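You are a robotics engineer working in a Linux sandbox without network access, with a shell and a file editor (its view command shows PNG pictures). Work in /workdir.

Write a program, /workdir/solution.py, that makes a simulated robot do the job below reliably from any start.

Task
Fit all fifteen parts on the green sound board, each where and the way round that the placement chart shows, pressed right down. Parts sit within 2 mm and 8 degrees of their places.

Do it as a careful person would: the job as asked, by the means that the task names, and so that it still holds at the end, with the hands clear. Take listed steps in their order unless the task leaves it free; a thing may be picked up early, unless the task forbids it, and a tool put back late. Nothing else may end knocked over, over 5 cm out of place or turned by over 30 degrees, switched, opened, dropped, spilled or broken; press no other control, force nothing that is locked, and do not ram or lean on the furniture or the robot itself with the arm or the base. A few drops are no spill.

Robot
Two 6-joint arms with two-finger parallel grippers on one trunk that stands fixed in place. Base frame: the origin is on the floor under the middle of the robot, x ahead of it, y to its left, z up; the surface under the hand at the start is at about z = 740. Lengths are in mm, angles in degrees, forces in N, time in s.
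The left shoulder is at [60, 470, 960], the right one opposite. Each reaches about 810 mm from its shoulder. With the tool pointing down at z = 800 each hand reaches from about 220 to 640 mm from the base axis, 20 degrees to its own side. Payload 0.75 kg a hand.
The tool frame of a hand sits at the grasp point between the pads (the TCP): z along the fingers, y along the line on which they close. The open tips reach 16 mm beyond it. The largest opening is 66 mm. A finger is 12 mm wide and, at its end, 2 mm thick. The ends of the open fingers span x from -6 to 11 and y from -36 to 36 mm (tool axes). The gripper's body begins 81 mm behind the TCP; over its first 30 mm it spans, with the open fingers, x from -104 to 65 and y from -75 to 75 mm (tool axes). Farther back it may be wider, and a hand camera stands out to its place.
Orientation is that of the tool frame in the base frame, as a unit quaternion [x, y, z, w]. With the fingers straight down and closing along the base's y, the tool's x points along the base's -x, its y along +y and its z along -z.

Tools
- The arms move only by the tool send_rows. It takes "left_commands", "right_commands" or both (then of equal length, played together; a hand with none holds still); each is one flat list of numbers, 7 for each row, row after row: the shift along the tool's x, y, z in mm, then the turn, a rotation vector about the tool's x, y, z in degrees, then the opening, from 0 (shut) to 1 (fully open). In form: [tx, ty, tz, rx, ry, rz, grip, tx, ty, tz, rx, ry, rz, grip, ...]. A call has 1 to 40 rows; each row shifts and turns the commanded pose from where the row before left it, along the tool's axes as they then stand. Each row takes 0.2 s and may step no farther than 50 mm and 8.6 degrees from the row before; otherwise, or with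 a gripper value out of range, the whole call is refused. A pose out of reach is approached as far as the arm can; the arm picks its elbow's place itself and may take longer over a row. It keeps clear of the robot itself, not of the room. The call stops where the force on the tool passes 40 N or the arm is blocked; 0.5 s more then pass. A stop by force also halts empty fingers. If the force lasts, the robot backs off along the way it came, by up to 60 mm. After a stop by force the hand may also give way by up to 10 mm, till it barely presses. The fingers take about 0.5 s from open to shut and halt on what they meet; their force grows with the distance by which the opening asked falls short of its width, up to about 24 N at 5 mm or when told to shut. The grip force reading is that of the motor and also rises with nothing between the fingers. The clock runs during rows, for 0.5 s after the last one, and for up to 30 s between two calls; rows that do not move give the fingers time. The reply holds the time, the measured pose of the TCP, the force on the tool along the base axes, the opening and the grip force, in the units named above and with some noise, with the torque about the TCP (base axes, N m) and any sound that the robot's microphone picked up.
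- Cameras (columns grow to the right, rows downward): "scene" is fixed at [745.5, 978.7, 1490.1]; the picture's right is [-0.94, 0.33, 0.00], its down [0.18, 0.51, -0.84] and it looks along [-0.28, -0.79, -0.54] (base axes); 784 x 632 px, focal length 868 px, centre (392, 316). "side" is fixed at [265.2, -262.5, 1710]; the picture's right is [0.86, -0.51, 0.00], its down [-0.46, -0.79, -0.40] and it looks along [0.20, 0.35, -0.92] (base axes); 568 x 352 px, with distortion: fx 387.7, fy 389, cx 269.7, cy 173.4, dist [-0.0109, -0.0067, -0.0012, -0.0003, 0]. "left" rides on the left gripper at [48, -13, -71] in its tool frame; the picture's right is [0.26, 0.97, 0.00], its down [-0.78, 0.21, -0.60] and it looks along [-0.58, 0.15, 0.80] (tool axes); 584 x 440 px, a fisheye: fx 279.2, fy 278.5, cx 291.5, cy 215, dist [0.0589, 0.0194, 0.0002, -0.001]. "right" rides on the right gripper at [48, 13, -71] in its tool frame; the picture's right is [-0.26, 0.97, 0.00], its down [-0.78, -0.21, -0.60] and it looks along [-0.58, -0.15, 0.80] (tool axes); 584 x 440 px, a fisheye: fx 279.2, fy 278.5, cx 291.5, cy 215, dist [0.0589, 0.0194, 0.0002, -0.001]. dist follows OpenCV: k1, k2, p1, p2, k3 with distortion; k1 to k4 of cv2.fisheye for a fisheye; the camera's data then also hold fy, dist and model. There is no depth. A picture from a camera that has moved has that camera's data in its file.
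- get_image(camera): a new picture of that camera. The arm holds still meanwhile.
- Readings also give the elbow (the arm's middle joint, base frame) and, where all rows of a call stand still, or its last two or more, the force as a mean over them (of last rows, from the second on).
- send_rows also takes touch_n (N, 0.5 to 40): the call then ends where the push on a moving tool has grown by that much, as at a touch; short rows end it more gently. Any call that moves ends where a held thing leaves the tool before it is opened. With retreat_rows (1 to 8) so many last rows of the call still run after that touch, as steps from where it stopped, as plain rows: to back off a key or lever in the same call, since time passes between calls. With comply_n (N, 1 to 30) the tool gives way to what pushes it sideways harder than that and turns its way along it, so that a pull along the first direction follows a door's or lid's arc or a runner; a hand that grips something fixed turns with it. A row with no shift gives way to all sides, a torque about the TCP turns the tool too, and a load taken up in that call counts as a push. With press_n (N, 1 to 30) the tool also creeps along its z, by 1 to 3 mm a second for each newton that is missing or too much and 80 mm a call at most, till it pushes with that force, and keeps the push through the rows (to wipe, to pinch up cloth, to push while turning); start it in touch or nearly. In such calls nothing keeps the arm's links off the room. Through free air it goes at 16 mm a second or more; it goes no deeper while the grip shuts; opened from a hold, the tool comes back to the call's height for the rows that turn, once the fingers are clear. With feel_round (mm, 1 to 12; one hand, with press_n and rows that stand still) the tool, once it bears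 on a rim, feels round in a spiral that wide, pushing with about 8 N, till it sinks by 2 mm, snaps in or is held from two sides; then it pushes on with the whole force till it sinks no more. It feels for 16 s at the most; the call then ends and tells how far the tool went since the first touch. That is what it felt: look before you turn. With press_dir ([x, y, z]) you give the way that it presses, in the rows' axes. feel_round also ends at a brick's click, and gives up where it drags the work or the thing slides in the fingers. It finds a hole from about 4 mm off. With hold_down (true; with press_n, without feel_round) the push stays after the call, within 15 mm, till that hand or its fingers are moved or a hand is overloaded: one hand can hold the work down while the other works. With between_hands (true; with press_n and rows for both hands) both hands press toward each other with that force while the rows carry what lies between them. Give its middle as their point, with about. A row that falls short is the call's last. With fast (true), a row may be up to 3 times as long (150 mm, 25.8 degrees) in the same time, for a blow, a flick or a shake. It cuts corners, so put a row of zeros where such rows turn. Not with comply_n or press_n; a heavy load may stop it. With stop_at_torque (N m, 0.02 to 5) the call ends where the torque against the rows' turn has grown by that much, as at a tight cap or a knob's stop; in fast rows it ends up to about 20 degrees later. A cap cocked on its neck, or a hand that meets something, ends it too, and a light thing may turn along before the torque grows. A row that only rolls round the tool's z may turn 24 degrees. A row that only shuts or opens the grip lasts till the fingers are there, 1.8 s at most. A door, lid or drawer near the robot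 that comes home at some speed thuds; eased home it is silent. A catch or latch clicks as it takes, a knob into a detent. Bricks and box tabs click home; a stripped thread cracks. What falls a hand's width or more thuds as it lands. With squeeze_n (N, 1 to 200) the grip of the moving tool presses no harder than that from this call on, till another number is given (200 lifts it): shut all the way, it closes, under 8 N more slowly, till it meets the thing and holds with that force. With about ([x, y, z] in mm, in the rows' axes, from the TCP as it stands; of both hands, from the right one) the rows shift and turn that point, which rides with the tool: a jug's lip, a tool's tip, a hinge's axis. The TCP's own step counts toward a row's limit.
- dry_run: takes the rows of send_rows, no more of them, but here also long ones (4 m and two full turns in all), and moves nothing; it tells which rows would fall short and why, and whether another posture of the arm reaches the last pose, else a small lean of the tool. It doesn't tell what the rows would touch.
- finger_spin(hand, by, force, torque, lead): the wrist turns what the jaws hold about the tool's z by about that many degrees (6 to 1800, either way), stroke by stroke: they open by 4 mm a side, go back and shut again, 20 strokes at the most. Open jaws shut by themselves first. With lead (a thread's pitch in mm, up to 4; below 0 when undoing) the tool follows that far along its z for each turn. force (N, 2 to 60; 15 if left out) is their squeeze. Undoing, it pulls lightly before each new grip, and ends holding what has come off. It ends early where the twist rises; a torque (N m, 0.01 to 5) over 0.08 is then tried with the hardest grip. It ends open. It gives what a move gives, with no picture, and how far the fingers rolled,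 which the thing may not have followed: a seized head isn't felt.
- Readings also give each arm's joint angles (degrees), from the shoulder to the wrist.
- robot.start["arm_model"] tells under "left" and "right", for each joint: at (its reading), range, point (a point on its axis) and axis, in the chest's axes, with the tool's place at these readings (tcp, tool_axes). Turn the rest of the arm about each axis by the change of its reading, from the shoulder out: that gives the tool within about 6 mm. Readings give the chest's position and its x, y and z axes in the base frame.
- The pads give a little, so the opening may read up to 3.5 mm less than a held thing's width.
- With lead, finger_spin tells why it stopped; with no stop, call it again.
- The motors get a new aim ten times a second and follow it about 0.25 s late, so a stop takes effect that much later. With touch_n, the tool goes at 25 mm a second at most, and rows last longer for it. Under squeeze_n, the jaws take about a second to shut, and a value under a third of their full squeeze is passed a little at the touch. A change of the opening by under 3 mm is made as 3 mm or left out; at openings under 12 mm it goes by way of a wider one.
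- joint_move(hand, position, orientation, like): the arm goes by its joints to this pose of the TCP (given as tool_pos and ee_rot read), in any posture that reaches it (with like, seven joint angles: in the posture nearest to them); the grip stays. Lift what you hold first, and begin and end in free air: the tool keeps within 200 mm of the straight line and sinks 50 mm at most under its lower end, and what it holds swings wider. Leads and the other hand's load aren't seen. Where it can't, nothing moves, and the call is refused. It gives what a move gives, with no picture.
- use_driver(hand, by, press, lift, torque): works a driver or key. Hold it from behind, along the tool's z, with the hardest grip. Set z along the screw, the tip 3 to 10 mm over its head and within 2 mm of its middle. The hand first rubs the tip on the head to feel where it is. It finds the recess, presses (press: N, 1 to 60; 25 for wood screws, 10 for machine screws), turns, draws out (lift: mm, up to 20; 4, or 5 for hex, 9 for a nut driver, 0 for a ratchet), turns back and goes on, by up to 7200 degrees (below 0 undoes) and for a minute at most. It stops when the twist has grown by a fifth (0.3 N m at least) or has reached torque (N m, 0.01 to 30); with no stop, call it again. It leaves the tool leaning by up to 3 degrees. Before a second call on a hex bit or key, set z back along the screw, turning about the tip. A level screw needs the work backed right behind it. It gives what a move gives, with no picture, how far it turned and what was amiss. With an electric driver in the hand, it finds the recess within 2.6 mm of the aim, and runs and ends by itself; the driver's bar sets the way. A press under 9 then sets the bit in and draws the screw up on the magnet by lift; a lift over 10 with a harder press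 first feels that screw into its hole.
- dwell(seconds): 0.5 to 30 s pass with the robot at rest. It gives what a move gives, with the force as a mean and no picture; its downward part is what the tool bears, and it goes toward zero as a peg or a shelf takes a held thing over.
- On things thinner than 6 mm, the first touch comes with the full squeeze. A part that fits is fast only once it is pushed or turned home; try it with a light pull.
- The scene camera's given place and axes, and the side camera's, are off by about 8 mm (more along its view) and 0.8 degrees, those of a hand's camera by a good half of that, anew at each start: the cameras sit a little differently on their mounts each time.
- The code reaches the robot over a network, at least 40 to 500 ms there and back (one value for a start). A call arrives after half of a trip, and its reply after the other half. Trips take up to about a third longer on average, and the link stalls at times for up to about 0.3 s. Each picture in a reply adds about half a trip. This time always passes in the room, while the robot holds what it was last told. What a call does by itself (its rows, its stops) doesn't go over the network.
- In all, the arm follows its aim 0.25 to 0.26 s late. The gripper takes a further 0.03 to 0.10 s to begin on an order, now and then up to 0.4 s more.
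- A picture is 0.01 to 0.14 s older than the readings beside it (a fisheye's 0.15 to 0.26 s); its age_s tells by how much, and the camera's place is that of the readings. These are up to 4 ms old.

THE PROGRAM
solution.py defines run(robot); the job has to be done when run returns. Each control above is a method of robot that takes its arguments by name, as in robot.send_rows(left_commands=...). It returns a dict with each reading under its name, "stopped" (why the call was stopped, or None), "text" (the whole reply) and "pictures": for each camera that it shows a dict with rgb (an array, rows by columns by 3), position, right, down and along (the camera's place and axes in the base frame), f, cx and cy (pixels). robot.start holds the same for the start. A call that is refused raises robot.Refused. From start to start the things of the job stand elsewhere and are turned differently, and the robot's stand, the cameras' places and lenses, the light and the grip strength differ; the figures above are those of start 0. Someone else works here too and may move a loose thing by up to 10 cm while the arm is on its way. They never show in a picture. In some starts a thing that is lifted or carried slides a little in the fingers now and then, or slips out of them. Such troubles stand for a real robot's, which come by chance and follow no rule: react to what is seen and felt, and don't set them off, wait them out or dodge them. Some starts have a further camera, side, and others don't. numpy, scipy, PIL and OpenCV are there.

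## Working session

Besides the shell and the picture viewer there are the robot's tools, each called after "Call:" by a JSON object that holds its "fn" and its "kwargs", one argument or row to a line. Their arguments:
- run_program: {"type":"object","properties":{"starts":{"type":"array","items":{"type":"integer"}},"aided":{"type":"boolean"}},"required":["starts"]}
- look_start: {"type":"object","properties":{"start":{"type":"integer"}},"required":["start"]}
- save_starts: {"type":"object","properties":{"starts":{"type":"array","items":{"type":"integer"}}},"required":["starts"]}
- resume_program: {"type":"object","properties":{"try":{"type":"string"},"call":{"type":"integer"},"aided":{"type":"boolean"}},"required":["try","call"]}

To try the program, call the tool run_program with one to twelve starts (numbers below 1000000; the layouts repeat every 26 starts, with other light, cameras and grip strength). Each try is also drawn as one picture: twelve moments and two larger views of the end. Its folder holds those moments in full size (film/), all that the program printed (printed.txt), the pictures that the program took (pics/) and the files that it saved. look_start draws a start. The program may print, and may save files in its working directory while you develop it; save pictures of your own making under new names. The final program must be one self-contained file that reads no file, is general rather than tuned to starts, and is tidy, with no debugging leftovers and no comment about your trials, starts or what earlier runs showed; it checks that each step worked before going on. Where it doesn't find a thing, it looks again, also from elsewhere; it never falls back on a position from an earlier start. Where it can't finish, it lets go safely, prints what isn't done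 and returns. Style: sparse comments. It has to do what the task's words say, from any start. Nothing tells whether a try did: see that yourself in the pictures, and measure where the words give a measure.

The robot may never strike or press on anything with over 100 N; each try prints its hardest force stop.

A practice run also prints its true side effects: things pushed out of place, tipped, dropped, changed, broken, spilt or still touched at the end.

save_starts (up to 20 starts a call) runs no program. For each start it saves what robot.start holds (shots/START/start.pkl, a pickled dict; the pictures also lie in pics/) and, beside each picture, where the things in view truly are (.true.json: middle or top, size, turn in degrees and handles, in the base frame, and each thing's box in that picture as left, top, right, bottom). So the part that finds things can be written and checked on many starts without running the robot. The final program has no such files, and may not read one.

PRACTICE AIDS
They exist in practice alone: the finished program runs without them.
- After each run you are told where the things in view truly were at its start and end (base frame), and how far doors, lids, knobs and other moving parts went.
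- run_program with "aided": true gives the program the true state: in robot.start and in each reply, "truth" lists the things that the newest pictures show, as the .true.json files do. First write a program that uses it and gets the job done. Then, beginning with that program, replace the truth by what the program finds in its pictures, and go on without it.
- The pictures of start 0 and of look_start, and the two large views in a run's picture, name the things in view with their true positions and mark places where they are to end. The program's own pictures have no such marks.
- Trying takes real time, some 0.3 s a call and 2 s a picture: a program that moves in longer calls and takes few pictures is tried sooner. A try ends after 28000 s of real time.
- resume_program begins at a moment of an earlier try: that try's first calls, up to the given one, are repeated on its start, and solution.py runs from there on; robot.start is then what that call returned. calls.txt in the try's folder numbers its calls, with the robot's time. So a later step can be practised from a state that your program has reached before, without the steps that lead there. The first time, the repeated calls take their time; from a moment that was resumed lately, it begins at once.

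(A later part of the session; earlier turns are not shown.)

Call:
{"fn": "run_program", "kwargs": {
  "starts": [79,93,99,100,102,92,84,88,89,96,95,91]
}}

```text
start 79: the program ran to its end; ended at 2779 s after 1151 calls; force stops 0; side effects: none; picture: runs/043_start79/film.png
truly, at the start (base frame, mm): buzzer middle [405.0, 100.0, 749.0], turned -157.0 degrees; power jack middle [371.0, -358.0, 745.0], turned 89.0 degrees; relay middle [351.0, 124.0, 748.0], turned 19.0 degrees; terminal block middle [636.0, -168.0, 746.0], turned -58.0 degrees; terminal block middle [497.0, 183.0, 746.0], turned 41.0 degrees; film capacitor middle [398.0, -294.0, 744.0], turned 22.0 degrees; choke coil middle [322.0, -244.0, 747.0], turned 76.0 degrees; volume control middle [615.0, -26.0, 747.0], turned 21.0 degrees; audio transformer middle [346.0, -175.0, 749.0], turned 59.0 degrees; small capacitor middle [431.0, -131.0, 746.0], turned -122.0 degrees; small capacitor middle [351.0, -300.0, 746.0], turned 139.0 degrees; voice module middle [588.0, -335.0, 762.0], turned -90.0 degrees; large capacitor middle [400.0, -39.0, 749.0], turned 176.0 degrees; large capacitor middle [419.0, -213.0, 749.0], turned 101.0 degrees; amplifier module middle [336.0, -107.0, 747.0], turned 11.0 degrees; white parts tray middle [522.0, -310.0, 746.0], turned -90.0 degrees
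truly, at the end (base frame, mm): buzzer middle [518.0, -155.0, 756.0], turned -90.0 degrees; power jack middle [475.0, -51.0, 757.0], turned -90.0 degrees; relay middle [518.0, -54.0, 758.0], turned 90.0 degrees; terminal block middle [475.0, -122.0, 758.0], turned -90.0 degrees; terminal block middle [475.0, -86.0, 758.0], turned -90.0 degrees; film capacitor middle [480.0, -156.0, 758.0], turned 90.0 degrees; choke coil middle [518.0, -87.0, 759.0], turned -90.0 degrees; volume control middle [480.0, -188.0, 761.0], turned 90.0 degrees; audio transformer middle [562.0, -152.0, 760.0], turned 90.0 degrees; small capacitor middle [518.0, -187.0, 761.0], turned -90.0 degrees; small capacitor middle [518.0, -121.0, 761.0], turned -90.0 degrees; voice module middle [562.0, -188.0, 764.0], turned -90.0 degrees; large capacitor middle [562.0, -117.0, 765.0], turned -90.0 degrees; large capacitor middle [562.0, -84.0, 765.0], turned -90.0 degrees; amplifier module middle [562.0, -50.0, 764.0], turned -90.0 degrees; clear key middle [456.0, 350.0, 755.0], turned -16.0 degrees
seated 15 steps 27 setbacks 3 72 min

start 93: the program ran to its end; ended at 3064 s after 1407 calls; force stops 0; side effects: none; picture: runs/043_start93/film.png
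truly, at the start (base frame, mm): buzzer middle [655.0, 263.0, 749.0], turned 166.0 degrees; power jack middle [535.0, -343.0, 745.0], turned 82.0 degrees; relay middle [293.0, 121.0, 748.0], turned -15.0 degrees; terminal block middle [522.0, 277.0, 746.0], turned -12.0 degrees; terminal block middle [448.0, 92.0, 750.0], turned -179.0 degrees; film capacitor middle [426.0, -30.0, 744.0], turned -60.0 degrees; choke coil middle [636.0, -86.0, 747.0], turned -111.0 degrees; volume control middle [367.0, -7.0, 747.0], turned -89.0 degrees; audio transformer middle [652.0, 99.0, 749.0], turned -110.0 degrees; small capacitor middle [372.0, 77.0, 746.0], turned 32.0 degrees; small capacitor middle [339.0, -116.0, 746.0], turned -157.0 degrees; voice module middle [593.0, -229.0, 762.0], turned -93.0 degrees; large capacitor middle [347.0, -170.0, 749.0], turned 64.0 degrees; large capacitor middle [607.0, -143.0, 749.0], turned 77.0 degrees; amplifier module middle [401.0, -122.0, 747.0], turned -19.0 degrees; pink parts tray middle [522.0, 170.0, 746.0], turned -90.0 degrees
truly, at the end (base frame, mm): buzzer middle [518.0, -53.0, 756.0], turned 90.0 degrees; power jack middle [474.0, 49.0, 757.0], turned -90.0 degrees; relay middle [518.0, 48.0, 758.0], turned 90.0 degrees; terminal block middle [475.0, -22.0, 758.0], turned -90.0 degrees; terminal block middle [475.0, 15.0, 758.0], turned -90.0 degrees; film capacitor middle [480.0, -56.0, 758.0], turned 90.0 degrees; choke coil middle [518.0, 13.0, 759.0], turned 90.0 degrees; volume control middle [480.0, -88.0, 761.0], turned 90.0 degrees; audio transformer middle [562.0, -52.0, 760.0], turned 90.0 degrees; small capacitor middle [518.0, -19.0, 761.0], turned -90.0 degrees; small capacitor middle [518.0, -87.0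, 761.0], turned -90.0 degrees; voice module middle [562.0, -89.0, 764.0], turned -90.0 degrees; large capacitor middle [562.0, 18.0, 766.0], turned -90.0 degrees; large capacitor middle [562.0, -17.0, 765.0], turned -90.0 degrees; amplifier module middle [562.0, 52.0, 764.0], turned -90.0 degrees; clear key middle [456.0, 450.0, 755.0], turned -16.0 degrees
seated 15 steps 32 setbacks 1 83 min

start 99: the program ran to its end; ended at 2923 s after 1396 calls; force stops 0; side effects: none; picture: runs/043_start99/film.png
truly, at the start (base frame, mm): buzzer middle [616.0, 255.0, 749.0], turned 3.0 degrees; power jack middle [386.0, -111.0, 745.0], turned 131.0 degrees; relay middle [568.0, 296.0, 748.0], turned 128.0 degrees; terminal block middle [393.0, 155.0, 746.0], turned 56.0 degrees; terminal block middle [387.0, -173.0, 746.0], turned -102.0 degrees; film capacitor middle [427.0, -56.0, 744.0], turned 154.0 degrees; choke coil middle [588.0, -301.0, 747.0], turned -73.0 degrees; volume control middle [385.0, 82.0, 747.0], turned -134.0 degrees; audio transformer middle [274.0, -69.0, 749.0], turned -160.0 degrees; small capacitor middle [364.0, 21.0, 746.0], turned 29.0 degrees; small capacitor middle [357.0, -21.0, 746.0], turned 34.0 degrees; voice module middle [588.0, -235.0, 762.0], turned -90.0 degrees; large capacitor middle [310.0, 140.0, 749.0], turned -167.0 degrees; large capacitor middle [358.0, -298.0, 749.0], turned 75.0 degrees; amplifier module middle [566.0, -350.0, 747.0], turned -167.0 degrees; white parts tray middle [522.0, -210.0, 746.0], turned -90.0 degrees
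truly, at the end (base frame, mm): buzzer middle [518.0, -54.0, 756.0], turned -90.0 degrees; power jack middle [474.0, 49.0, 757.0], turned -90.0 degrees; relay middle [518.0, 48.0, 758.0], turned 90.0 degrees; terminal block middle [475.0, -22.0, 758.0], turned -90.0 degrees; terminal block middle [475.0, 15.0, 758.0], turned -90.0 degrees; film capacitor middle [480.0, -56.0, 758.0], turned 90.0 degrees; choke coil middle [518.0, 13.0, 759.0], turned 90.0 degrees; volume control middle [480.0, -88.0, 761.0], turned 90.0 degrees; audio transformer middle [562.0, -52.0, 761.0], turned 90.0 degrees; small capacitor middle [518.0, -88.0, 761.0], turned -90.0 degrees; small capacitor middle [518.0, -20.0, 761.0], turned -90.0 degrees; voice module middle [562.0, -88.0, 764.0], turned -90.0 degrees; large capacitor middle [562.0, -18.0, 765.0], turned -90.0 degrees; large capacitor middle [562.0, 18.0, 765.0], turned -90.0 degrees; amplifier module middle [562.0, 51.0, 765.0], turned -90.0 degrees; clear key middle [456.0, 450.0, 755.0], turned -16.0 degrees
seated 15 steps 32 setbacks 1 75 min

start 100: the program ran to its end; ended at 3107 s after 1350 calls; force stops 0; side effects: none; picture: runs/043_start100/film.png
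truly, at the start (base frame, mm): buzzer middle [585.0, -89.0, 749.0], turned 162.0 degrees; power jack middle [666.0, -527.0, 745.0], turned 144.0 degrees; relay middle [320.0, -315.0, 748.0], turned 46.0 degrees; terminal block middle [481.0, 102.0, 746.0], turned 157.0 degrees; terminal block middle [381.0, -224.0, 746.0], turned 175.0 degrees; film capacitor middle [539.0, -514.0, 744.0], turned 80.0 degrees; choke coil middle [613.0, -209.0, 747.0], turned -170.0 degrees; volume control middle [362.0, 30.0, 747.0], turned 105.0 degrees; audio transformer middle [616.0, -541.0, 749.0], turned 139.0 degrees; small capacitor middle [571.0, 98.0, 746.0], turned -162.0 degrees; small capacitor middle [296.0, -391.0, 746.0], turned -179.0 degrees; voice module middle [588.0, -435.0, 762.0], turned -90.0 degrees; large capacitor middle [476.0, -336.0, 749.0], turned -174.0 degrees; large capacitor middle [402.0, -172.0, 749.0], turned 158.0 degrees; amplifier module middle [347.0, -523.0, 747.0], turned 83.0 degrees; minus key middle [456.0, 200.0, 755.0], turned -109.0 degrees
truly, at the end (base frame, mm): buzzer middle [518.0, -253.0, 756.0], turned 90.0 degrees; power jack middle [475.0, -151.0, 757.0], turned -90.0 degrees; relay middle [518.0, -154.0, 758.0], turned 90.0 degrees; terminal block middle [475.0, -222.0, 759.0], turned -90.0 degrees; terminal block middle [475.0, -186.0, 758.0], turned -90.0 degrees; film capacitor middle [480.0, -256.0, 758.0], turned 90.0 degrees; choke coil middle [518.0, -187.0, 759.0], turned -90.0 degrees; volume control middle [480.0, -288.0, 762.0], turned 90.0 degrees; audio transformer middle [562.0, -252.0, 760.0], turned 90.0 degrees; small capacitor middle [518.0, -287.0, 761.0], turned -90.0 degrees; small capacitor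 middle [518.0, -221.0, 761.0], turned -90.0 degrees; voice module middle [562.0, -288.0, 764.0], turned -90.0 degrees; large capacitor middle [562.0, -217.0, 765.0], turned -90.0 degrees; large capacitor middle [562.0, -183.0, 765.0], turned -90.0 degrees; amplifier module middle [562.0, -149.0, 764.0], turned -90.0 degrees; talking calculator middle [522.0, 400.0, 763.0], turned -90.0 degrees
seated 15 steps 33 setbacks 1 80 min

start 102: the program ran to its end; ended at 2880 s after 1251 calls; force stops 0; side effects: none; picture: runs/043_start102/film.png
truly, at the start (base frame, mm): buzzer middle [533.0, 0.0, 749.0], turned -122.0 degrees; power jack middle [302.0, -268.0, 745.0], turned -42.0 degrees; relay middle [611.0, 164.0, 748.0], turned -50.0 degrees; terminal block middle [537.0, 181.0, 746.0], turned -11.0 degrees; terminal block middle [368.0, 21.0, 746.0], turned 170.0 degrees; film capacitor middle [343.0, -116.0, 744.0], turned 142.0 degrees; choke coil middle [371.0, -161.0, 747.0], turned -84.0 degrees; volume control middle [378.0, 93.0, 747.0], turned -146.0 degrees; audio transformer middle [425.0, -16.0, 749.0], turned -106.0 degrees; small capacitor middle [488.0, 155.0, 746.0], turned -13.0 degrees; small capacitor middle [640.0, -119.0, 746.0], turned -73.0 degrees; voice module middle [603.0, -357.0, 762.0], turned -84.0 degrees; large capacitor middle [331.0, 143.0, 749.0], turned -123.0 degrees; large capacitor middle [621.0, -200.0, 749.0], turned 62.0 degrees; amplifier module middle [358.0, -62.0, 747.0], turned 23.0 degrees; pink parts tray middle [522.0, 70.0, 746.0], turned -90.0 degrees
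truly, at the end (base frame, mm): buzzer middle [518.0, -153.0, 757.0], turned -90.0 degrees; power jack middle [474.0, -51.0, 757.0], turned -90.0 degrees; relay middle [518.0, -54.0, 758.0], turned 90.0 degrees; terminal block middle [475.0, -123.0, 758.0], turned -90.0 degrees; terminal block middle [475.0, -87.0, 758.0], turned -90.0 degrees; film capacitor middle [480.0, -155.0, 759.0], turned 90.0 degrees; choke coil middle [518.0, -87.0, 759.0], turned -90.0 degrees; volume control middle [480.0, -188.0, 761.0], turned 90.0 degrees; audio transformer middle [562.0, -152.0, 760.0], turned 90.0 degrees; small capacitor middle [518.0, -120.0, 761.0], turned -90.0 degrees; small capacitor middle [518.0, -187.0, 761.0], turned -90.0 degrees; voice module middle [562.0, -188.0, 764.0], turned -90.0 degrees; large capacitor middle [562.0, -117.0, 765.0], turned -90.0 degrees; large capacitor middle [562.0, -84.0, 765.0], turned -90.0 degrees; amplifier module middle [562.0, -50.0, 765.0], turned -90.0 degrees; clear key middle [456.0, 350.0, 755.0], turned -16.0 degrees
seated 15 steps 31 setbacks 1 76 min

start 92: the program ran to its end; ended at 3464 s after 1557 calls; force stops 0; side effects: none; picture: runs/043_start92/film.png
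truly, at the start (base frame, mm): buzzer middle [361.0, 92.0, 749.0], turned -138.0 degrees; power jack middle [483.0, -147.0, 745.0], turned 44.0 degrees; relay middle [599.0, 99.0, 748.0], turned 137.0 degrees; terminal block middle [314.0, 62.0, 746.0], turned -75.0 degrees; terminal block middle [364.0, 51.0, 746.0], turned 144.0 degrees; film capacitor middle [425.0, -145.0, 744.0], turned 76.0 degrees; choke coil middle [372.0, -141.0, 747.0], turned -122.0 degrees; volume control middle [451.0, -21.0, 747.0], turned 80.0 degrees; audio transformer middle [424.0, -273.0, 749.0], turned 93.0 degrees; small capacitor middle [426.0, 122.0, 746.0], turned -10.0 degrees; small capacitor middle [564.0, -143.0, 747.0], turned -125.0 degrees; voice module middle [638.0, -235.0, 762.0], turned -90.0 degrees; large capacitor middle [357.0, 153.0, 749.0], turned 39.0 degrees; large capacitor middle [672.0, -203.0, 749.0], turned 1.0 degrees; amplifier module middle [545.0, -318.0, 747.0], turned 123.0 degrees; white parts tray middle [572.0, -210.0, 746.0], turned -90.0 degrees
truly, at the end (base frame, mm): buzzer middle [568.0, -55.0, 756.0], turned 90.0 degrees; power jack middle [525.0, 49.0, 757.0], turned -90.0 degrees; relay middle [568.0, 48.0, 758.0], turned 90.0 degrees; terminal block middle [525.0, 15.0, 758.0], turned -90.0 degrees; terminal block middle [525.0, -22.0, 758.0], turned -90.0 degrees; film capacitor middle [530.0, -55.0, 758.0], turned 90.0 degrees; choke coil middle [568.0, 14.0, 759.0], turned 90.0 degrees; volume control middle [530.0, -88.0, 761.0], turned 90.0 degrees; audio transformer middle [612.0, -52.0, 760.0], turned 90.0 degrees; small capacitor middle [568.0, -88.0, 761.0], turned -90.0 degrees; small capacitor middle [568.0, -19.0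, 761.0], turned -90.0 degrees; voice module middle [612.0, -88.0, 764.0], turned -90.0 degrees; large capacitor middle [612.0, 17.0, 765.0], turned -90.0 degrees; large capacitor middle [612.0, -17.0, 765.0], turned -90.0 degrees; amplifier module middle [612.0, 52.0, 764.0], turned -90.0 degrees; clear key middle [506.0, 450.0, 755.0], turned -16.0 degrees
seated 15 steps 44 setbacks 1 87 min

start 84: the program ran to its end; ended at 2891 s after 1136 calls; force stops 0; side effects: none; picture: runs/043_start84/film.png
truly, at the start (base frame, mm): buzzer middle [343.0, 9.0, 749.0], turned -16.0 degrees; power jack middle [335.0, -205.0, 745.0], turned 176.0 degrees; relay middle [384.0, -32.0, 748.0], turned 169.0 degrees; terminal block middle [627.0, -110.0, 746.0], turned 140.0 degrees; terminal block middle [329.0, -29.0, 746.0], turned 5.0 degrees; film capacitor middle [457.0, -421.0, 744.0], turned 144.0 degrees; choke coil middle [599.0, -417.0, 747.0], turned 23.0 degrees; volume control middle [617.0, -212.0, 747.0], turned -169.0 degrees; audio transformer middle [393.0, -251.0, 749.0], turned -103.0 degrees; small capacitor middle [435.0, -111.0, 746.0], turned -72.0 degrees; small capacitor middle [314.0, -164.0, 746.0], turned -3.0 degrees; voice module middle [588.0, -335.0, 762.0], turned -90.0 degrees; large capacitor middle [551.0, 182.0, 749.0], turned -123.0 degrees; large capacitor middle [551.0, -415.0, 749.0], turned -94.0 degrees; amplifier module middle [392.0, -154.0, 747.0], turned 24.0 degrees; white parts tray middle [522.0, -310.0, 746.0], turned -90.0 degrees
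truly, at the end (base frame, mm): buzzer middle [518.0, -154.0, 756.0], turned -90.0 degrees; power jack middle [474.0, -51.0, 757.0], turned -90.0 degrees; relay middle [518.0, -53.0, 758.0], turned 90.0 degrees; terminal block middle [475.0, -87.0, 759.0], turned -90.0 degrees; terminal block middle [475.0, -122.0, 758.0], turned -90.0 degrees; film capacitor middle [480.0, -156.0, 758.0], turned 90.0 degrees; choke coil middle [518.0, -87.0, 759.0], turned -90.0 degrees; volume control middle [480.0, -188.0, 761.0], turned 90.0 degrees; audio transformer middle [562.0, -153.0, 761.0], turned 90.0 degrees; small capacitor middle [518.0, -187.0, 761.0], turned -90.0 degrees; small capacitor middle [518.0, -120.0, 761.0], turned -90.0 degrees; voice module middle [562.0, -188.0, 764.0], turned -90.0 degrees; large capacitor middle [562.0, -117.0, 765.0], turned -90.0 degrees; large capacitor middle [562.0, -83.0, 765.0], turned -90.0 degrees; amplifier module middle [562.0, -49.0, 764.0], turned -90.0 degrees; talking calculator middle [522.0, 500.0, 763.0], turned -90.0 degrees
seated 15 steps 29 setbacks 1 76 min

start 88: the program ran to its end; ended at 3606 s after 1620 calls; force stops 0; side effects: none; picture: runs/043_start88/film.png
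truly, at the start (base frame, mm): buzzer middle [393.0, -17.0, 749.0], turned 73.0 degrees; power jack middle [593.0, -150.0, 745.0], turned -88.0 degrees; relay middle [356.0, 280.0, 748.0], turned 145.0 degrees; terminal block middle [644.0, 222.0, 749.0], turned 179.0 degrees; terminal block middle [658.0, -118.0, 746.0], turned -113.0 degrees; film capacitor middle [294.0, -272.0, 744.0], turned 32.0 degrees; choke coil middle [303.0, -150.0, 747.0], turned 175.0 degrees; volume control middle [461.0, 267.0, 747.0], turned -176.0 degrees; audio transformer middle [671.0, -307.0, 749.0], turned -86.0 degrees; small capacitor middle [428.0, 151.0, 746.0], turned -59.0 degrees; small capacitor middle [344.0, -72.0, 746.0], turned -122.0 degrees; voice module middle [592.0, -254.0, 762.0], turned -91.0 degrees; large capacitor middle [337.0, 41.0, 749.0], turned -66.0 degrees; large capacitor middle [625.0, 40.0, 749.0], turned -38.0 degrees; amplifier module middle [621.0, -46.0, 747.0], turned -45.0 degrees; pink parts tray middle [554.0, 164.0, 746.0], turned -90.0 degrees
truly, at the end (base frame, mm): buzzer middle [518.0, -54.0, 756.0], turned -90.0 degrees; power jack middle [474.0, 49.0, 757.0], turned -90.0 degrees; relay middle [518.0, 47.0, 758.0], turned 90.0 degrees; terminal block middle [475.0, -23.0, 758.0], turned -90.0 degrees; terminal block middle [475.0, 15.0, 758.0], turned -90.0 degrees; film capacitor middle [480.0, -55.0, 758.0], turned 90.0 degrees; choke coil middle [518.0, 13.0, 759.0], turned -90.0 degrees; volume control middle [480.0, -88.0, 762.0], turned 90.0 degrees; audio transformer middle [562.0, -53.0, 760.0], turned 90.0 degrees; small capacitor middle [518.0, -88.0, 761.0], turned -90.0 degrees; small capacitor middle [518.0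, -21.0, 761.0], turned -90.0 degrees; voice module middle [562.0, -89.0, 764.0], turned -90.0 degrees; large capacitor middle [562.0, -18.0, 766.0], turned -90.0 degrees; large capacitor middle [562.0, 18.0, 765.0], turned -90.0 degrees; amplifier module middle [562.0, 51.0, 764.0], turned -90.0 degrees; clear key middle [456.0, 450.0, 755.0], turned -16.0 degrees
seated 15 steps 42 setbacks 2 91 min

start 89: the program ran to its end; ended at 3629 s after 1499 calls; force stops 0; side effects: none; picture: runs/043_start89/film.png
truly, at the start (base frame, mm): buzzer middle [356.0, -116.0, 749.0], turned -124.0 degrees; power jack middle [491.0, 0.0, 745.0], turned -11.0 degrees; relay middle [507.0, 202.0, 748.0], turned -180.0 degrees; terminal block middle [626.0, -97.0, 746.0], turned -74.0 degrees; terminal block middle [406.0, -250.0, 746.0], turned -138.0 degrees; film capacitor middle [627.0, -223.0, 744.0], turned 96.0 degrees; choke coil middle [365.0, -181.0, 747.0], turned 157.0 degrees; volume control middle [626.0, -29.0, 747.0], turned -5.0 degrees; audio transformer middle [335.0, -267.0, 749.0], turned -129.0 degrees; small capacitor middle [435.0, -52.0, 746.0], turned -161.0 degrees; small capacitor middle [521.0, -244.0, 746.0], turned -146.0 degrees; voice module middle [628.0, -383.0, 762.0], turned -103.0 degrees; large capacitor middle [317.0, 53.0, 749.0], turned -46.0 degrees; large capacitor middle [396.0, -80.0, 749.0], turned -64.0 degrees; amplifier module middle [429.0, -165.0, 747.0], turned -160.0 degrees; pink parts tray middle [522.0, 70.0, 746.0], turned -90.0 degrees
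truly, at the end (base frame, mm): buzzer middle [518.0, -154.0, 756.0], turned 90.0 degrees; power jack middle [475.0, -51.0, 757.0], turned -90.0 degrees; relay middle [518.0, -53.0, 759.0], turned 90.0 degrees; terminal block middle [475.0, -123.0, 758.0], turned -90.0 degrees; terminal block middle [475.0, -87.0, 758.0], turned -90.0 degrees; film capacitor middle [480.0, -156.0, 758.0], turned 90.0 degrees; choke coil middle [518.0, -87.0, 759.0], turned -90.0 degrees; volume control middle [437.0, -187.0, 754.0], turned 91.0 degrees; audio transformer middle [562.0, -153.0, 760.0], turned 90.0 degrees; small capacitor middle [518.0, -187.0, 761.0], turned -90.0 degrees; small capacitor middle [518.0, -121.0, 761.0], turned -90.0 degrees; voice module middle [562.0, -188.0, 764.0], turned -90.0 degrees; large capacitor middle [562.0, -117.0, 765.0], turned -90.0 degrees; large capacitor middle [562.0, -83.0, 765.0], turned -90.0 degrees; amplifier module middle [562.0, -50.0, 765.0], turned -90.0 degrees; clear key middle [456.0, 350.0, 755.0], turned -16.0 degrees
seated 14 steps 34 setbacks 3 93 min

start 96: the program ran to its end; ended at 3434 s after 1607 calls; force stops 0; side effects: none; picture: runs/043_start96/film.png
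truly, at the start (base frame, mm): buzzer middle [365.0, 11.0, 749.0], turned -167.0 degrees; power jack middle [403.0, -60.0, 745.0], turned 66.0 degrees; relay middle [576.0, 274.0, 748.0], turned -30.0 degrees; terminal block middle [438.0, 303.0, 746.0], turned 62.0 degrees; terminal block middle [384.0, 169.0, 746.0], turned 64.0 degrees; film capacitor middle [587.0, -139.0, 744.0], turned -166.0 degrees; choke coil middle [706.0, -225.0, 747.0], turned -120.0 degrees; volume control middle [262.0, 157.0, 747.0], turned -92.0 degrees; audio transformer middle [647.0, -311.0, 749.0], turned 125.0 degrees; small capacitor middle [395.0, -106.0, 746.0], turned -180.0 degrees; small capacitor middle [472.0, -135.0, 746.0], turned 4.0 degrees; voice module middle [588.0, -235.0, 762.0], turned -90.0 degrees; large capacitor middle [614.0, -57.0, 749.0], turned 0.0 degrees; large capacitor middle [307.0, -41.0, 749.0], turned -77.0 degrees; amplifier module middle [507.0, -319.0, 747.0], turned -44.0 degrees; pink parts tray middle [522.0, 170.0, 746.0], turned -90.0 degrees
truly, at the end (base frame, mm): buzzer middle [518.0, -55.0, 756.0], turned 90.0 degrees; power jack middle [474.0, 49.0, 757.0], turned -90.0 degrees; relay middle [518.0, 47.0, 758.0], turned 90.0 degrees; terminal block middle [475.0, -23.0, 758.0], turned -90.0 degrees; terminal block middle [475.0, 13.0, 758.0], turned -90.0 degrees; film capacitor middle [480.0, -56.0, 759.0], turned 90.0 degrees; choke coil middle [518.0, 13.0, 759.0], turned 90.0 degrees; volume control middle [480.0, -89.0, 761.0], turned 90.0 degrees; audio transformer middle [562.0, -52.0, 760.0], turned 90.0 degrees; small capacitor middle [518.0, -21.0, 761.0], turned -90.0 degrees; small capacitor middle [518.0,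 -88.0, 761.0], turned -90.0 degrees; voice module middle [562.0, -89.0, 764.0], turned -90.0 degrees; large capacitor middle [562.0, -18.0, 766.0], turned -90.0 degrees; large capacitor middle [562.0, 17.0, 765.0], turned -90.0 degrees; amplifier module middle [562.0, 52.0, 764.0], turned -90.0 degrees; clear key middle [456.0, 450.0, 755.0], turned -16.0 degrees
seated 15 steps 38 setbacks 2 90 min

start 95: the program ran to its end; ended at 4183 s after 1634 calls; force stops 4, the hardest at 40 N; side effects: none; picture: runs/043_start95/film.png
truly, at the start (base frame, mm): buzzer middle [562.0, -142.0, 756.0], turned 63.0 degrees; power jack middle [331.0, -181.0, 745.0], turned -74.0 degrees; relay middle [290.0, 35.0, 748.0], turned 76.0 degrees; terminal block middle [404.0, -9.0, 746.0], turned 83.0 degrees; terminal block middle [342.0, 6.0, 746.0], turned 70.0 degrees; film capacitor middle [646.0, -148.0, 744.0], turned -126.0 degrees; choke coil middle [610.0, -105.0, 747.0], turned -134.0 degrees; volume control middle [407.0, -161.0, 747.0], turned 178.0 degrees; audio transformer middle [360.0, -73.0, 749.0], turned 147.0 degrees; small capacitor middle [649.0, 161.0, 746.0], turned 170.0 degrees; small capacitor middle [429.0, -66.0, 746.0], turned -39.0 degrees; voice module middle [588.0, -335.0, 762.0], turned -90.0 degrees; large capacitor middle [517.0, 183.0, 749.0], turned -19.0 degrees; large capacitor middle [587.0, -240.0, 749.0], turned 156.0 degrees; amplifier module middle [608.0, -436.0, 747.0], turned 66.0 degrees; white parts tray middle [522.0, -310.0, 746.0], turned -90.0 degrees
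truly, at the end (base frame, mm): buzzer middle [562.0, -142.0, 759.0], turned 63.0 degrees; power jack middle [474.0, -51.0, 757.0], turned -90.0 degrees; relay middle [518.0, -54.0, 758.0], turned 90.0 degrees; terminal block middle [475.0, -87.0, 758.0], turned -90.0 degrees; terminal block middle [475.0, -123.0, 758.0], turned -90.0 degrees; film capacitor middle [480.0, -155.0, 759.0], turned 90.0 degrees; choke coil middle [518.0, -88.0, 759.0], turned -90.0 degrees; volume control middle [480.0, -189.0, 761.0], turned 90.0 degrees; audio transformer middle [360.0, -73.0, 749.0], turned 147.0 degrees; small capacitor middle [518.0, -187.0, 761.0], turned -90.0 degrees; small capacitor middle [518.0, -120.0, 761.0], turned -90.0 degrees; voice module middle [562.0, -188.0, 764.0], turned -90.0 degrees; large capacitor middle [562.0, -83.0, 765.0], turned -90.0 degrees; large capacitor middle [562.0, -118.0, 766.0], turned -90.0 degrees; amplifier module middle [562.0, -50.0, 764.0], turned -90.0 degrees; clear key middle [456.0, 350.0, 755.0], turned -16.0 degrees
seated 13 steps 39 setbacks 11 100 min

start 91: the program ran to its end; ended at 4310 s after 1376 calls; force stops 61, the hardest at 49 N; side effects: none; picture: runs/043_start91/film.png
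truly, at the start (base frame, mm): buzzer middle [644.0, 168.0, 749.0], turned 43.0 degrees; power jack middle [442.0, -236.0, 749.0], turned 155.0 degrees; relay middle [634.0, 48.0, 748.0], turned 129.0 degrees; terminal block middle [528.0, 333.0, 746.0], turned -22.0 degrees; terminal block middle [537.0, 130.0, 756.0], turned 87.0 degrees; film capacitor middle [304.0, 111.0, 744.0], turned -85.0 degrees; choke coil middle [320.0, 64.0, 747.0], turned -108.0 degrees; volume control middle [389.0, 64.0, 747.0], turned 90.0 degrees; audio transformer middle [595.0, -327.0, 749.0], turned 142.0 degrees; small capacitor middle [382.0, 14.0, 746.0], turned -100.0 degrees; small capacitor middle [408.0, -306.0, 746.0], turned -116.0 degrees; voice module middle [606.0, -239.0, 762.0], turned -91.0 degrees; large capacitor middle [484.0, 281.0, 749.0], turned -10.0 degrees; large capacitor middle [468.0, 70.0, 765.0], turned 172.0 degrees; amplifier module middle [326.0, -144.0, 747.0], turned -144.0 degrees; minus key middle [456.0, 400.0, 755.0], turned -109.0 degrees
truly, at the end (base frame, mm): buzzer middle [518.0, -54.0, 756.0], turned -90.0 degrees; power jack middle [442.0, -236.0, 749.0], turned 155.0 degrees; relay middle [634.0, 48.0, 748.0], turned 129.0 degrees; terminal block middle [475.0, 14.0, 758.0], turned -90.0 degrees; terminal block middle [542.0, 103.0, 769.0], turned 82.0 degrees; film capacitor middle [304.0, 111.0, 744.0], turned -85.0 degrees; choke coil middle [320.0, 64.0, 747.0], turned -108.0 degrees; volume control middle [387.0, 65.0, 747.0], turned 90.0 degrees; audio transformer middle [562.0, -52.0, 760.0], turned 90.0 degrees; small capacitor middle [359.0, 21.0, 747.0], turned -14.0 degrees; small capacitor middle [408.0, -306.0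, 746.0], turned -116.0 degrees; voice module middle [606.0, -239.0, 762.0], turned -91.0 degrees; large capacitor middle [484.0, 281.0, 749.0], turned -10.0 degrees; large capacitor middle [468.0, 69.0, 767.0], turned 163.0 degrees; amplifier module middle [326.0, -144.0, 747.0], turned -144.0 degrees; pink parts tray middle [520.0, 132.0, 754.0], turned -98.0 degrees
seated 3 steps 32 setbacks 23 106 min
```

```bash
cd /workdir; grep -n "VR1" runs/043_start89/log.txt | cut -c1-200; echo; n=$(grep -n "VR1" runs/043_start89/log.txt | head -1 | cut -d: -f1); tail -n +$n runs/043_start89/log.txt | cut -c1-210 | tail -70; grep -h '!!' runs/043_start{79,93,99,100,102,92,84,88,96}/log.txt | cut -c1-150
```

```text
4:[153 27m] VR1 via right cost 8.8 lean 46 open 36 at [103.  92.  -7.] tilt 93 roll -0 yaw -95
9:[175 28m] VR1 FIT right cost 0.1 lean 48 open 22 at [-238.  -36.   -7.] tilt 93 roll -0 yaw -30
231:[1499 93m] !! Not fitted: VR1 (volume)

[1060 73m]  lower [-0.4  1.  -0.6]
[1071 73m]  push SNAP 0.6 0.8 0.8 0.9 2.3 2.4 2.5 2.8 2.9 (1.2)5.6 F 8.5 xy [-0.5  0.2] q2 54
[1073 73m] C3 via right cost 2.6 lean 20 open 18 at [   0. -124.   -7.] tilt 90 roll 88 yaw 35
[1076 74m]  confirm True [ 0.5 -0.3  0.   0.  -0.  -0.1] 5.1
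[1084 74m]  lower [ 0.  -0.  -0.9]
[1086 74m]  picked width 11.5 13.2 off [-0.4 -0.1 -1.4 -0.1 -0.  -0.3]
[1093 74m]  lower [-0.8 -1.4 -0.1]
[1095 75m] C3 FIT right cost 0.1 lean 52 open 20 at [-226.   65.   -7.] tilt 90 roll 88 yaw -75
[1097 75m]  confirm True [-1.1  0.8  0.  -0.   0.   3.7] 1.8
[1116 76m]  lower [ 0.7 -0.   0.7]
[1118 76m]  picked width 11.5 13.2 off [ 0.2 -0.4  0.6  0.4  0.   0.1]
[1125 76m]  show [-2.8  0.1 -1.7  7.2  1.3 -9.6]
[1128 77m]  atlas [ 0.1  0.1  0.1  0.   0.  -0. ]
[1134 77m]  lower [0.7 0.3 0.4]
[1175 78m]  push SNAP 0.2 0.4 0.6 1.0 1.2 1.3 1.4 1.5 (2)2.0 2.1 2.0 2.1 (4)2.1 (-2)1.1 (-4)1.0 (-6)1.2 (-8)0.7 (-10)0.4 (6)2.9 2.9 2.9 2.9 (8)3.0 (10)3.0 3.1 3.2 3.1 3.1 3.0 3.0 3.0 3.0 (11.2)3.1 3.1 (8.8)3.1 
[1177 78m] BZ1 FIT right cost 0.1 lean 22 open 24 at [-166.    2.   -4.] tilt 0 roll 122 yaw -114
[1179 79m]  confirm True [ 0.5 -0.4  0.   0.   0.   0. ] 4.7
[1185 79m]  lower [ 0.1  0.1 -0.1]
[1187 79m]  picked width 15.5 17.0 off [-0.4  0.6 -0.9 -0.2  0.4 -0.3]
[1194 79m]  show [  1.5   0.3   0.2  30.    0.5 -73.9]
[1198 80m]  atlas [ 0.5  0.2 -0.   0.1  0.   0. ]
[1207 80m]  lower [-0.3  0.6 -0.2]
[1233 81m]  push SNAP -0.6 -0.4 -0.3 0.4 1.0 1.3 1.4 1.4 1.4 (2)1.9 1.9 (-2)1.9 (-4)1.6 (-6)1.5 (-8)1.4 (-10)1.1 1.1 1.1 1.1 (0)0.9 1.0 1.0 0.5 0.5 0.5 0.5 0.5 (1.2)1.5 7.7 F 14 xy [-0.5 -0.3] q2 43
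[1235 81m] C4 via right cost 3.6 lean 14 open 36 at [-88.  67.  -7.] tilt 90 roll 101 yaw 109
[1237 81m]  confirm True [-0.1 -0.9  0.   0.   0.  -0.5] 5.0
[1248 82m]  lower [-0.8 -0.3 -1.2]
[1250 82m]  picked width 27.3 27.9 off [-0.7  0.5 -1.3 -0.   0.  -0.6]
[1258 82m]  lower [-0.   0.6  0.1]
[1260 82m] C4 FIT right cost 0.1 lean 52 open 21 at [-154.   57.   -7.] tilt 90 roll 101 yaw -90
[1262 82m]  confirm True [-1.3  0.8  0.   0.   0.  13.5] 2.3
[1276 83m]  lower [1.5 0.4 0.9]
[1278 83m]  picked width 11.5 13.9 off [ 0.6 -0.5  0.6  0.6  0.2  0.1]
[1285 83m]  show [-0.4 -0.4 -0.7  1.5 -0.5 -0.3]
[1288 83m]  atlas [ 1.1 -0.2 -0.2  0.1  0.3  0.1]
[1297 84m]  lower [ 0.7 -1.1  0.3]
[1309 84m]  push SNAP 0.1 0.2 0.3 1.6 1.9 2.1 2.6 3.4 3.6 4.3 7.1 F 7.5 xy [-0.2  0.6] q2 49
[1311 84m] J1 via left cost 3.9 lean 34 open 20 at [-34. 119.  -9.] tilt 90 roll 90 yaw 171
[1314 84m]  confirm True [ 0.7 -0.   0.   0.   0.  -0.9] 4.5
[1322 84m]  lower [ 0.5 -0.4  0.4]
[1324 85m]  picked width 14.9 16.4 off [ 1.4 -0.5  0.2  0.3  0.1  0.2]
[1333 85m]  lower [ 0.4 -0.2 -0.8]
[1335 85m] J1 FIT right cost 0.3 lean 52 open 23 at [-152.   10.   -9.] tilt 90 roll 90 yaw 135
[1338 85m]  confirm True [ 1.3 -0.9  0.   0.  -0.  -0.1] 3.7
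[1345 85m]  lower [-0.   0.4  0.4]
[1347 85m]  picked width 14.9 16.4 off [-0.9  0.1  0.7  0.  -0.4 -0.6]
[1354 86m]  show [-0.7 -1.  -1.8 -0.6 -1.8 -1. ]
[1357 86m]  atlas [-0.3 -0.5 -0.3  0.2 -0.1 -0.1]
[1364 86m]  lower [-0.3 -0.2 -0.1]
[1374 87m]  push SNAP 0.4 1.1 1.4 1.5 1.6 2.7 3.9 5.4 7.5 F 5.5 xy [0.4 1.5] q2 51
[1376 87m] C5 via right cost 2.5 lean 20 open 26 at [ 106. -101.  -10.] tilt 90 roll -0 yaw 7
[1379 87m]  confirm True [-0.1 -0.5  0.  -0.   0.   0.4] 5.9
[1389 87m]  lower [-1.4 -0.1 -0.3]
[1391 87m]  picked width 17.7 19.0 off [-1.3  0.1 -1.5  0.2  0.3 -0. ]
[1402 87m]  lower [-0.2  0.3  0.4]
[1404 88m] C5 FIT right cost 0.4 lean 45 open 26 at [-151.   62.  -10.] tilt 90 roll -0 yaw 165
[1406 88m]  confirm True [ 3.1 -0.6  0.  -0.  -0.   0.5] 5.4
[1417 88m]  lower [0.8 1.8 0.4]
[1419 88m]  picked width 17.7 19.0 off [ 0.7  1.2  0.4  0.3 -0.4 -0.4]
[1426 89m]  show [-0.7 -0.  -2.4 -1.4 -0.2  0.6]
[1430 89m]  atlas [ 0.3  0.  -0.1  0.1 -0.1  0. ]
[1436 89m]  lower [-0.   0.2  0.1]
[1450 90m]  push SNAP -0.2 0.3 0.4 0.9 1.2 1.9 2.7 3.5 3.9 4.2 5.0 6.6 7.6 F 7.5 xy [ 0.7 -0.2] q2 40
[1469 91m] survey {} 3 [[-234.0, 219.0], [-260.0, 191.0]]
[1487 92m] survey {} 3 [[172.0, -173.0], [-84.0, -69.0], [150.0, -173.0], [148.0, -199.0]]
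[1489 92m]  atlas [ 0.5  0.2 -0.2  0.1  0.1 -0. ]
[1492 92m]  atlas [ 0.8 -0.2  0.2 -0.1  0.1  0. ]
[1494 92m]  atlas [ 0.2 -0.3 -0.2  0.2  0.1 -0. ]
[1496 93m]  atlas [ 0.5 -0.1 -0.5  0.1  0.1 -0.1]
[1499 93m] !! Not fitted: VR1 (volume)
[1499 93m] end; seated 14
[393 37m] !! the fingers missed the amplifier
[688 52m] !! the fingers missed the buzzer
[1151 72m] !! All fifteen parts are fitted.
[1407 83m] !! All fifteen parts are fitted.
[749 50m] !! the choke cannot be fitted as it is held: laying it aside
[1396 75m] !! All fifteen parts are fitted.
[245 32m] !! the transformer cannot be fitted as it is held: laying it aside
[1350 80m] !! All fifteen parts are fitted.
[372 38m] !! the large cap cannot be fitted as it is held: laying it aside
[1251 76m] !! All fifteen parts are fitted.
[815 58m] !! the buzzer cannot be fitted as it is held: laying it aside
[996 66m] !! the small cap cannot be fitted as it is held: laying it aside
[1557 87m] !! All fifteen parts are fitted.
[1136 76m] !! All fifteen parts are fitted.
[323 34m] !! the left arm stopped: stopped in row 8 (left hand): the held thing left the tool; the commanded pose is now the measured one
[771 57m] !! the choke cannot be fitted as it is held: laying it aside
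[985 66m] !! the buzzer cannot be fitted as it is held: laying it aside
[1620 91m] !! All fifteen parts are fitted.
[1122 68m] !! the fingers did not get down round the small cap
[1607 90m] !! All fifteen parts are fitted.
```

```bash
cd /workdir && grep -v "atlas\| lower\| show\| push\|confirm True" runs/043_start95/log.txt | grep -i -A3 "BZ1\|!!" | cut -c1-200 | head -90
```

```text
[260 32m] BZ1 FIT right cost 0.1 lean 22 open 24 at [ 39. -22.   3.] tilt 0 roll 56 yaw 46
[274 33m]  unplug True [-1.   3.2 26.3] 0.0
[275 33m] !! the right arm stopped: stopped in row 1 (right hand): the held thing left the tool; the commanded pose is now the measured one
[298 34m] inspect [ 35. -26.   6.] ('buzzer', 'tilt 0 roll 118 yaw -150') (13124, 89, 'buzzer', 3) [3.2, 2.2, 3.0]
[298 34m] survey {} 3 []
[298 35m] BZ1 FIT right cost 0.4 lean 22 open 24 at [ 39. -22.   3.] tilt 0 roll 118 yaw -150
[311 36m]  unplug True [ 1.1  1.9 25.7] 0.0
[312 36m] !! the right arm stopped: stopped in row 1 (right hand): the held thing left the tool; the commanded pose is now the measured one
[337 37m] inspect [-229. -306.   -8.] None None [4.2, 4.6, 3.3]
[343 38m] inspect [ 41. -28.   6.] ('buzzer', 'tilt 0 roll -94 yaw 44') (12097, 561, 'buzzer', 3) [2.3, 1.7, 3.2]
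[343 38m] survey {} 3 [[-229.0, -306.0], [-257.0, -314.0]]
[343 38m] BZ1 FIT right cost 0.2 lean 30 open 24 at [ 39. -23.   3.] tilt 0 roll -94 yaw 44
[361 39m]  unplug True [-0.3 -2.2 27.2] 0.0
[362 39m] !! the right arm stopped: stopped in row 1 (right hand): the held thing left the tool; the commanded pose is now the measured one
[387 41m] inspect [ 35. -18.   6.] ('buzzer', 'tilt 0 roll -9 yaw -62') (13323, 38, 'buzzer', 3) [3.5, 1.8, 2.7]
[387 41m] survey {} 3 [[-259.0, -222.0], [-245.0, 222.0], [-237.0, -212.0], [-263.0, 202.0]]
[387 41m] BZ1 FIT right cost 0.1 lean 22 open 24 at [ 39. -23.   3.] tilt 0 roll -9 yaw -62
[404 42m]  unplug True [-2.8  0.9 22. ] 0.0
[405 42m] !! the right arm stopped: stopped in row 1 (right hand): the held thing left the tool; the commanded pose is now the measured one
[430 44m] inspect [ 41. -26.   6.] ('buzzer', 'tilt 0 roll 156 yaw 144') (14519, 62, 'buzzer', 3) [3.4, 1.9, 2.9]
[430 44m] survey {} 3 []
[430 44m] BZ1 FIT right cost 0.3 lean 45 open 24 at [ 40. -23.   3.] tilt 0 roll 156 yaw 144
[446 44m] !! the right arm stopped: stopped in row 7 (right hand): the force on the tool passed its limit at 40 N (the readings are from after the stop); the commanded pose is now the measured one
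[447 44m] !! the right arm stopped: stopped in row 6 (right hand): the force on the tool passed its limit at 40 N (the readings are from after the stop); the commanded pose is now the measured one
[448 44m] !! out of the right arm's reach
[449 44m] !! out of the right arm's reach
[450 44m] !! out of the right arm's reach
[451 44m] !! out of the right arm's reach
[452 44m] !! out of the right arm's reach
[469 46m] survey {} 3 []
[469 46m] BZ1 FIT right cost 0.4 lean 22 open 24 at [ 40. -23.   3.] tilt 0 roll 156 yaw 144
[484 47m]  unplug True [ 0.6  1.4 27.1] 0.0
[485 47m] !! the right arm stopped: stopped in row 1 (right hand): the held thing left the tool; the commanded pose is now the measured one
[508 48m] inspect [ 33. -26.   6.] ('buzzer', 'tilt 0 roll 7 yaw -99') (11129, 395, 'buzzer', 3) [2.3, 2.8, 1.5]
[508 48m] survey {} 3 [[189.0, -536.0], [43.0, -400.0], [-255.0, -28.0], [-263.0, 138.0], [-237.0, -38.0], [57.0, -416.0]]
[508 48m] BZ1 FIT right cost 0.1 lean 22 open 24 at [ 39. -23.   3.] tilt 0 roll 7 yaw -99
[519 49m] !! the right arm stopped: stopped in row 6 (right hand): the force on the tool passed its limit at 40 N (the readings are from after the stop); the commanded pose is now the measured one
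[520 49m] !! the right arm stopped: stopped in row 8 (right hand): the force on the tool passed its limit at 40 N (the readings are from after the stop); the commanded pose is now the measured one
[521 49m] !! the right arm stopped: stopped in row 7 (right hand): the held thing left the tool; the commanded pose is now the measured one
[522 49m] !! out of the right arm's reach
[523 49m] !! out of the right arm's reach
[523 49m] !! out of the right arm's reach
[523 49m] !! out of the right arm's reach
[545 50m] inspect [  63. -217.    8.] ('voice module', 'tilt 0 roll -159 yaw -1') (16651, 15087, 'voice module', 3) [-1.0, 2.7, 3.8]
[545 50m] survey {} 3 []
[545 50m] BZ1 FIT right cost 0.1 lean 22 open 24 at [ 39. -24.   3.] tilt 0 roll 7 yaw -99
[558 51m]  unplug True [ 1.2  2.4 26.8] 0.0
[559 51m] !! the right arm stopped: stopped in row 1 (right hand): the held thing left the tool; the commanded pose is now the measured one
[584 54m] inspect [  63. -217.    8.] ('voice module', 'tilt 0 roll 151 yaw -1') (13096, 13096, 'voice module', 3) [1.8, -0.1, 2.6]
[590 54m] inspect [ 45. -26.   6.] ('buzzer', 'tilt 0 roll 159 yaw 128') (13626, 27, 'buzzer', 3) [3.1, 1.5, 2.1]
[590 54m] survey {} 3 [[167.0, 76.0]]
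[590 54m] BZ1 FIT right cost 0.4 lean 22 open 24 at [ 39. -22.   3.] tilt 0 roll 159 yaw 128
[609 56m]  unplug True [-3.4 -3.7  9.3] 15.6
[610 56m] !! the right arm stopped: stopped in row 4 (right hand): the held thing left the tool; the commanded pose is now the measured one
[634 58m] inspect [  63. -216.    8.] ('voice module', 'tilt 0 roll 141 yaw -1') (12114, 12114, 'voice module', 3) [1.0, -0.7, 2.5]
[640 59m] inspect [ 45. -32.   6.] ('buzzer', 'tilt 4 roll 177 yaw 115') (14055, 33, 'buzzer', 3) [3.3, 2.0, 3.3]
[640 59m] survey {} 3 []
[640 59m] BZ1 FIT right cost 0.5 lean 21 open 24 at [ 39. -23.   5.] tilt 4 roll 177 yaw 115
[654 59m]  unplug True [ 1.5  1.6 27.3] 0.0
[655 59m] !! the right arm stopped: stopped in row 1 (right hand): the held thing left the tool; the commanded pose is now the measured one
[680 61m] inspect [  63. -216.    8.] ('voice module', 'tilt 0 roll 114 yaw -1') (13762, 13762, 'voice module', 3) [1.3, 0.1, 2.7]
[686 62m] inspect [ 43. -28.   6.] ('buzzer', 'tilt 5 roll 167 yaw 115') (13530, 1401, 'buzzer', 3) [2.9, 2.1, 3.4]
[686 62m] survey {} 3 []
--
[1634 100m] !! Not fitted: T1 (transformer), BZ1 (buzzer)
[1634 100m] end; seated 13
```

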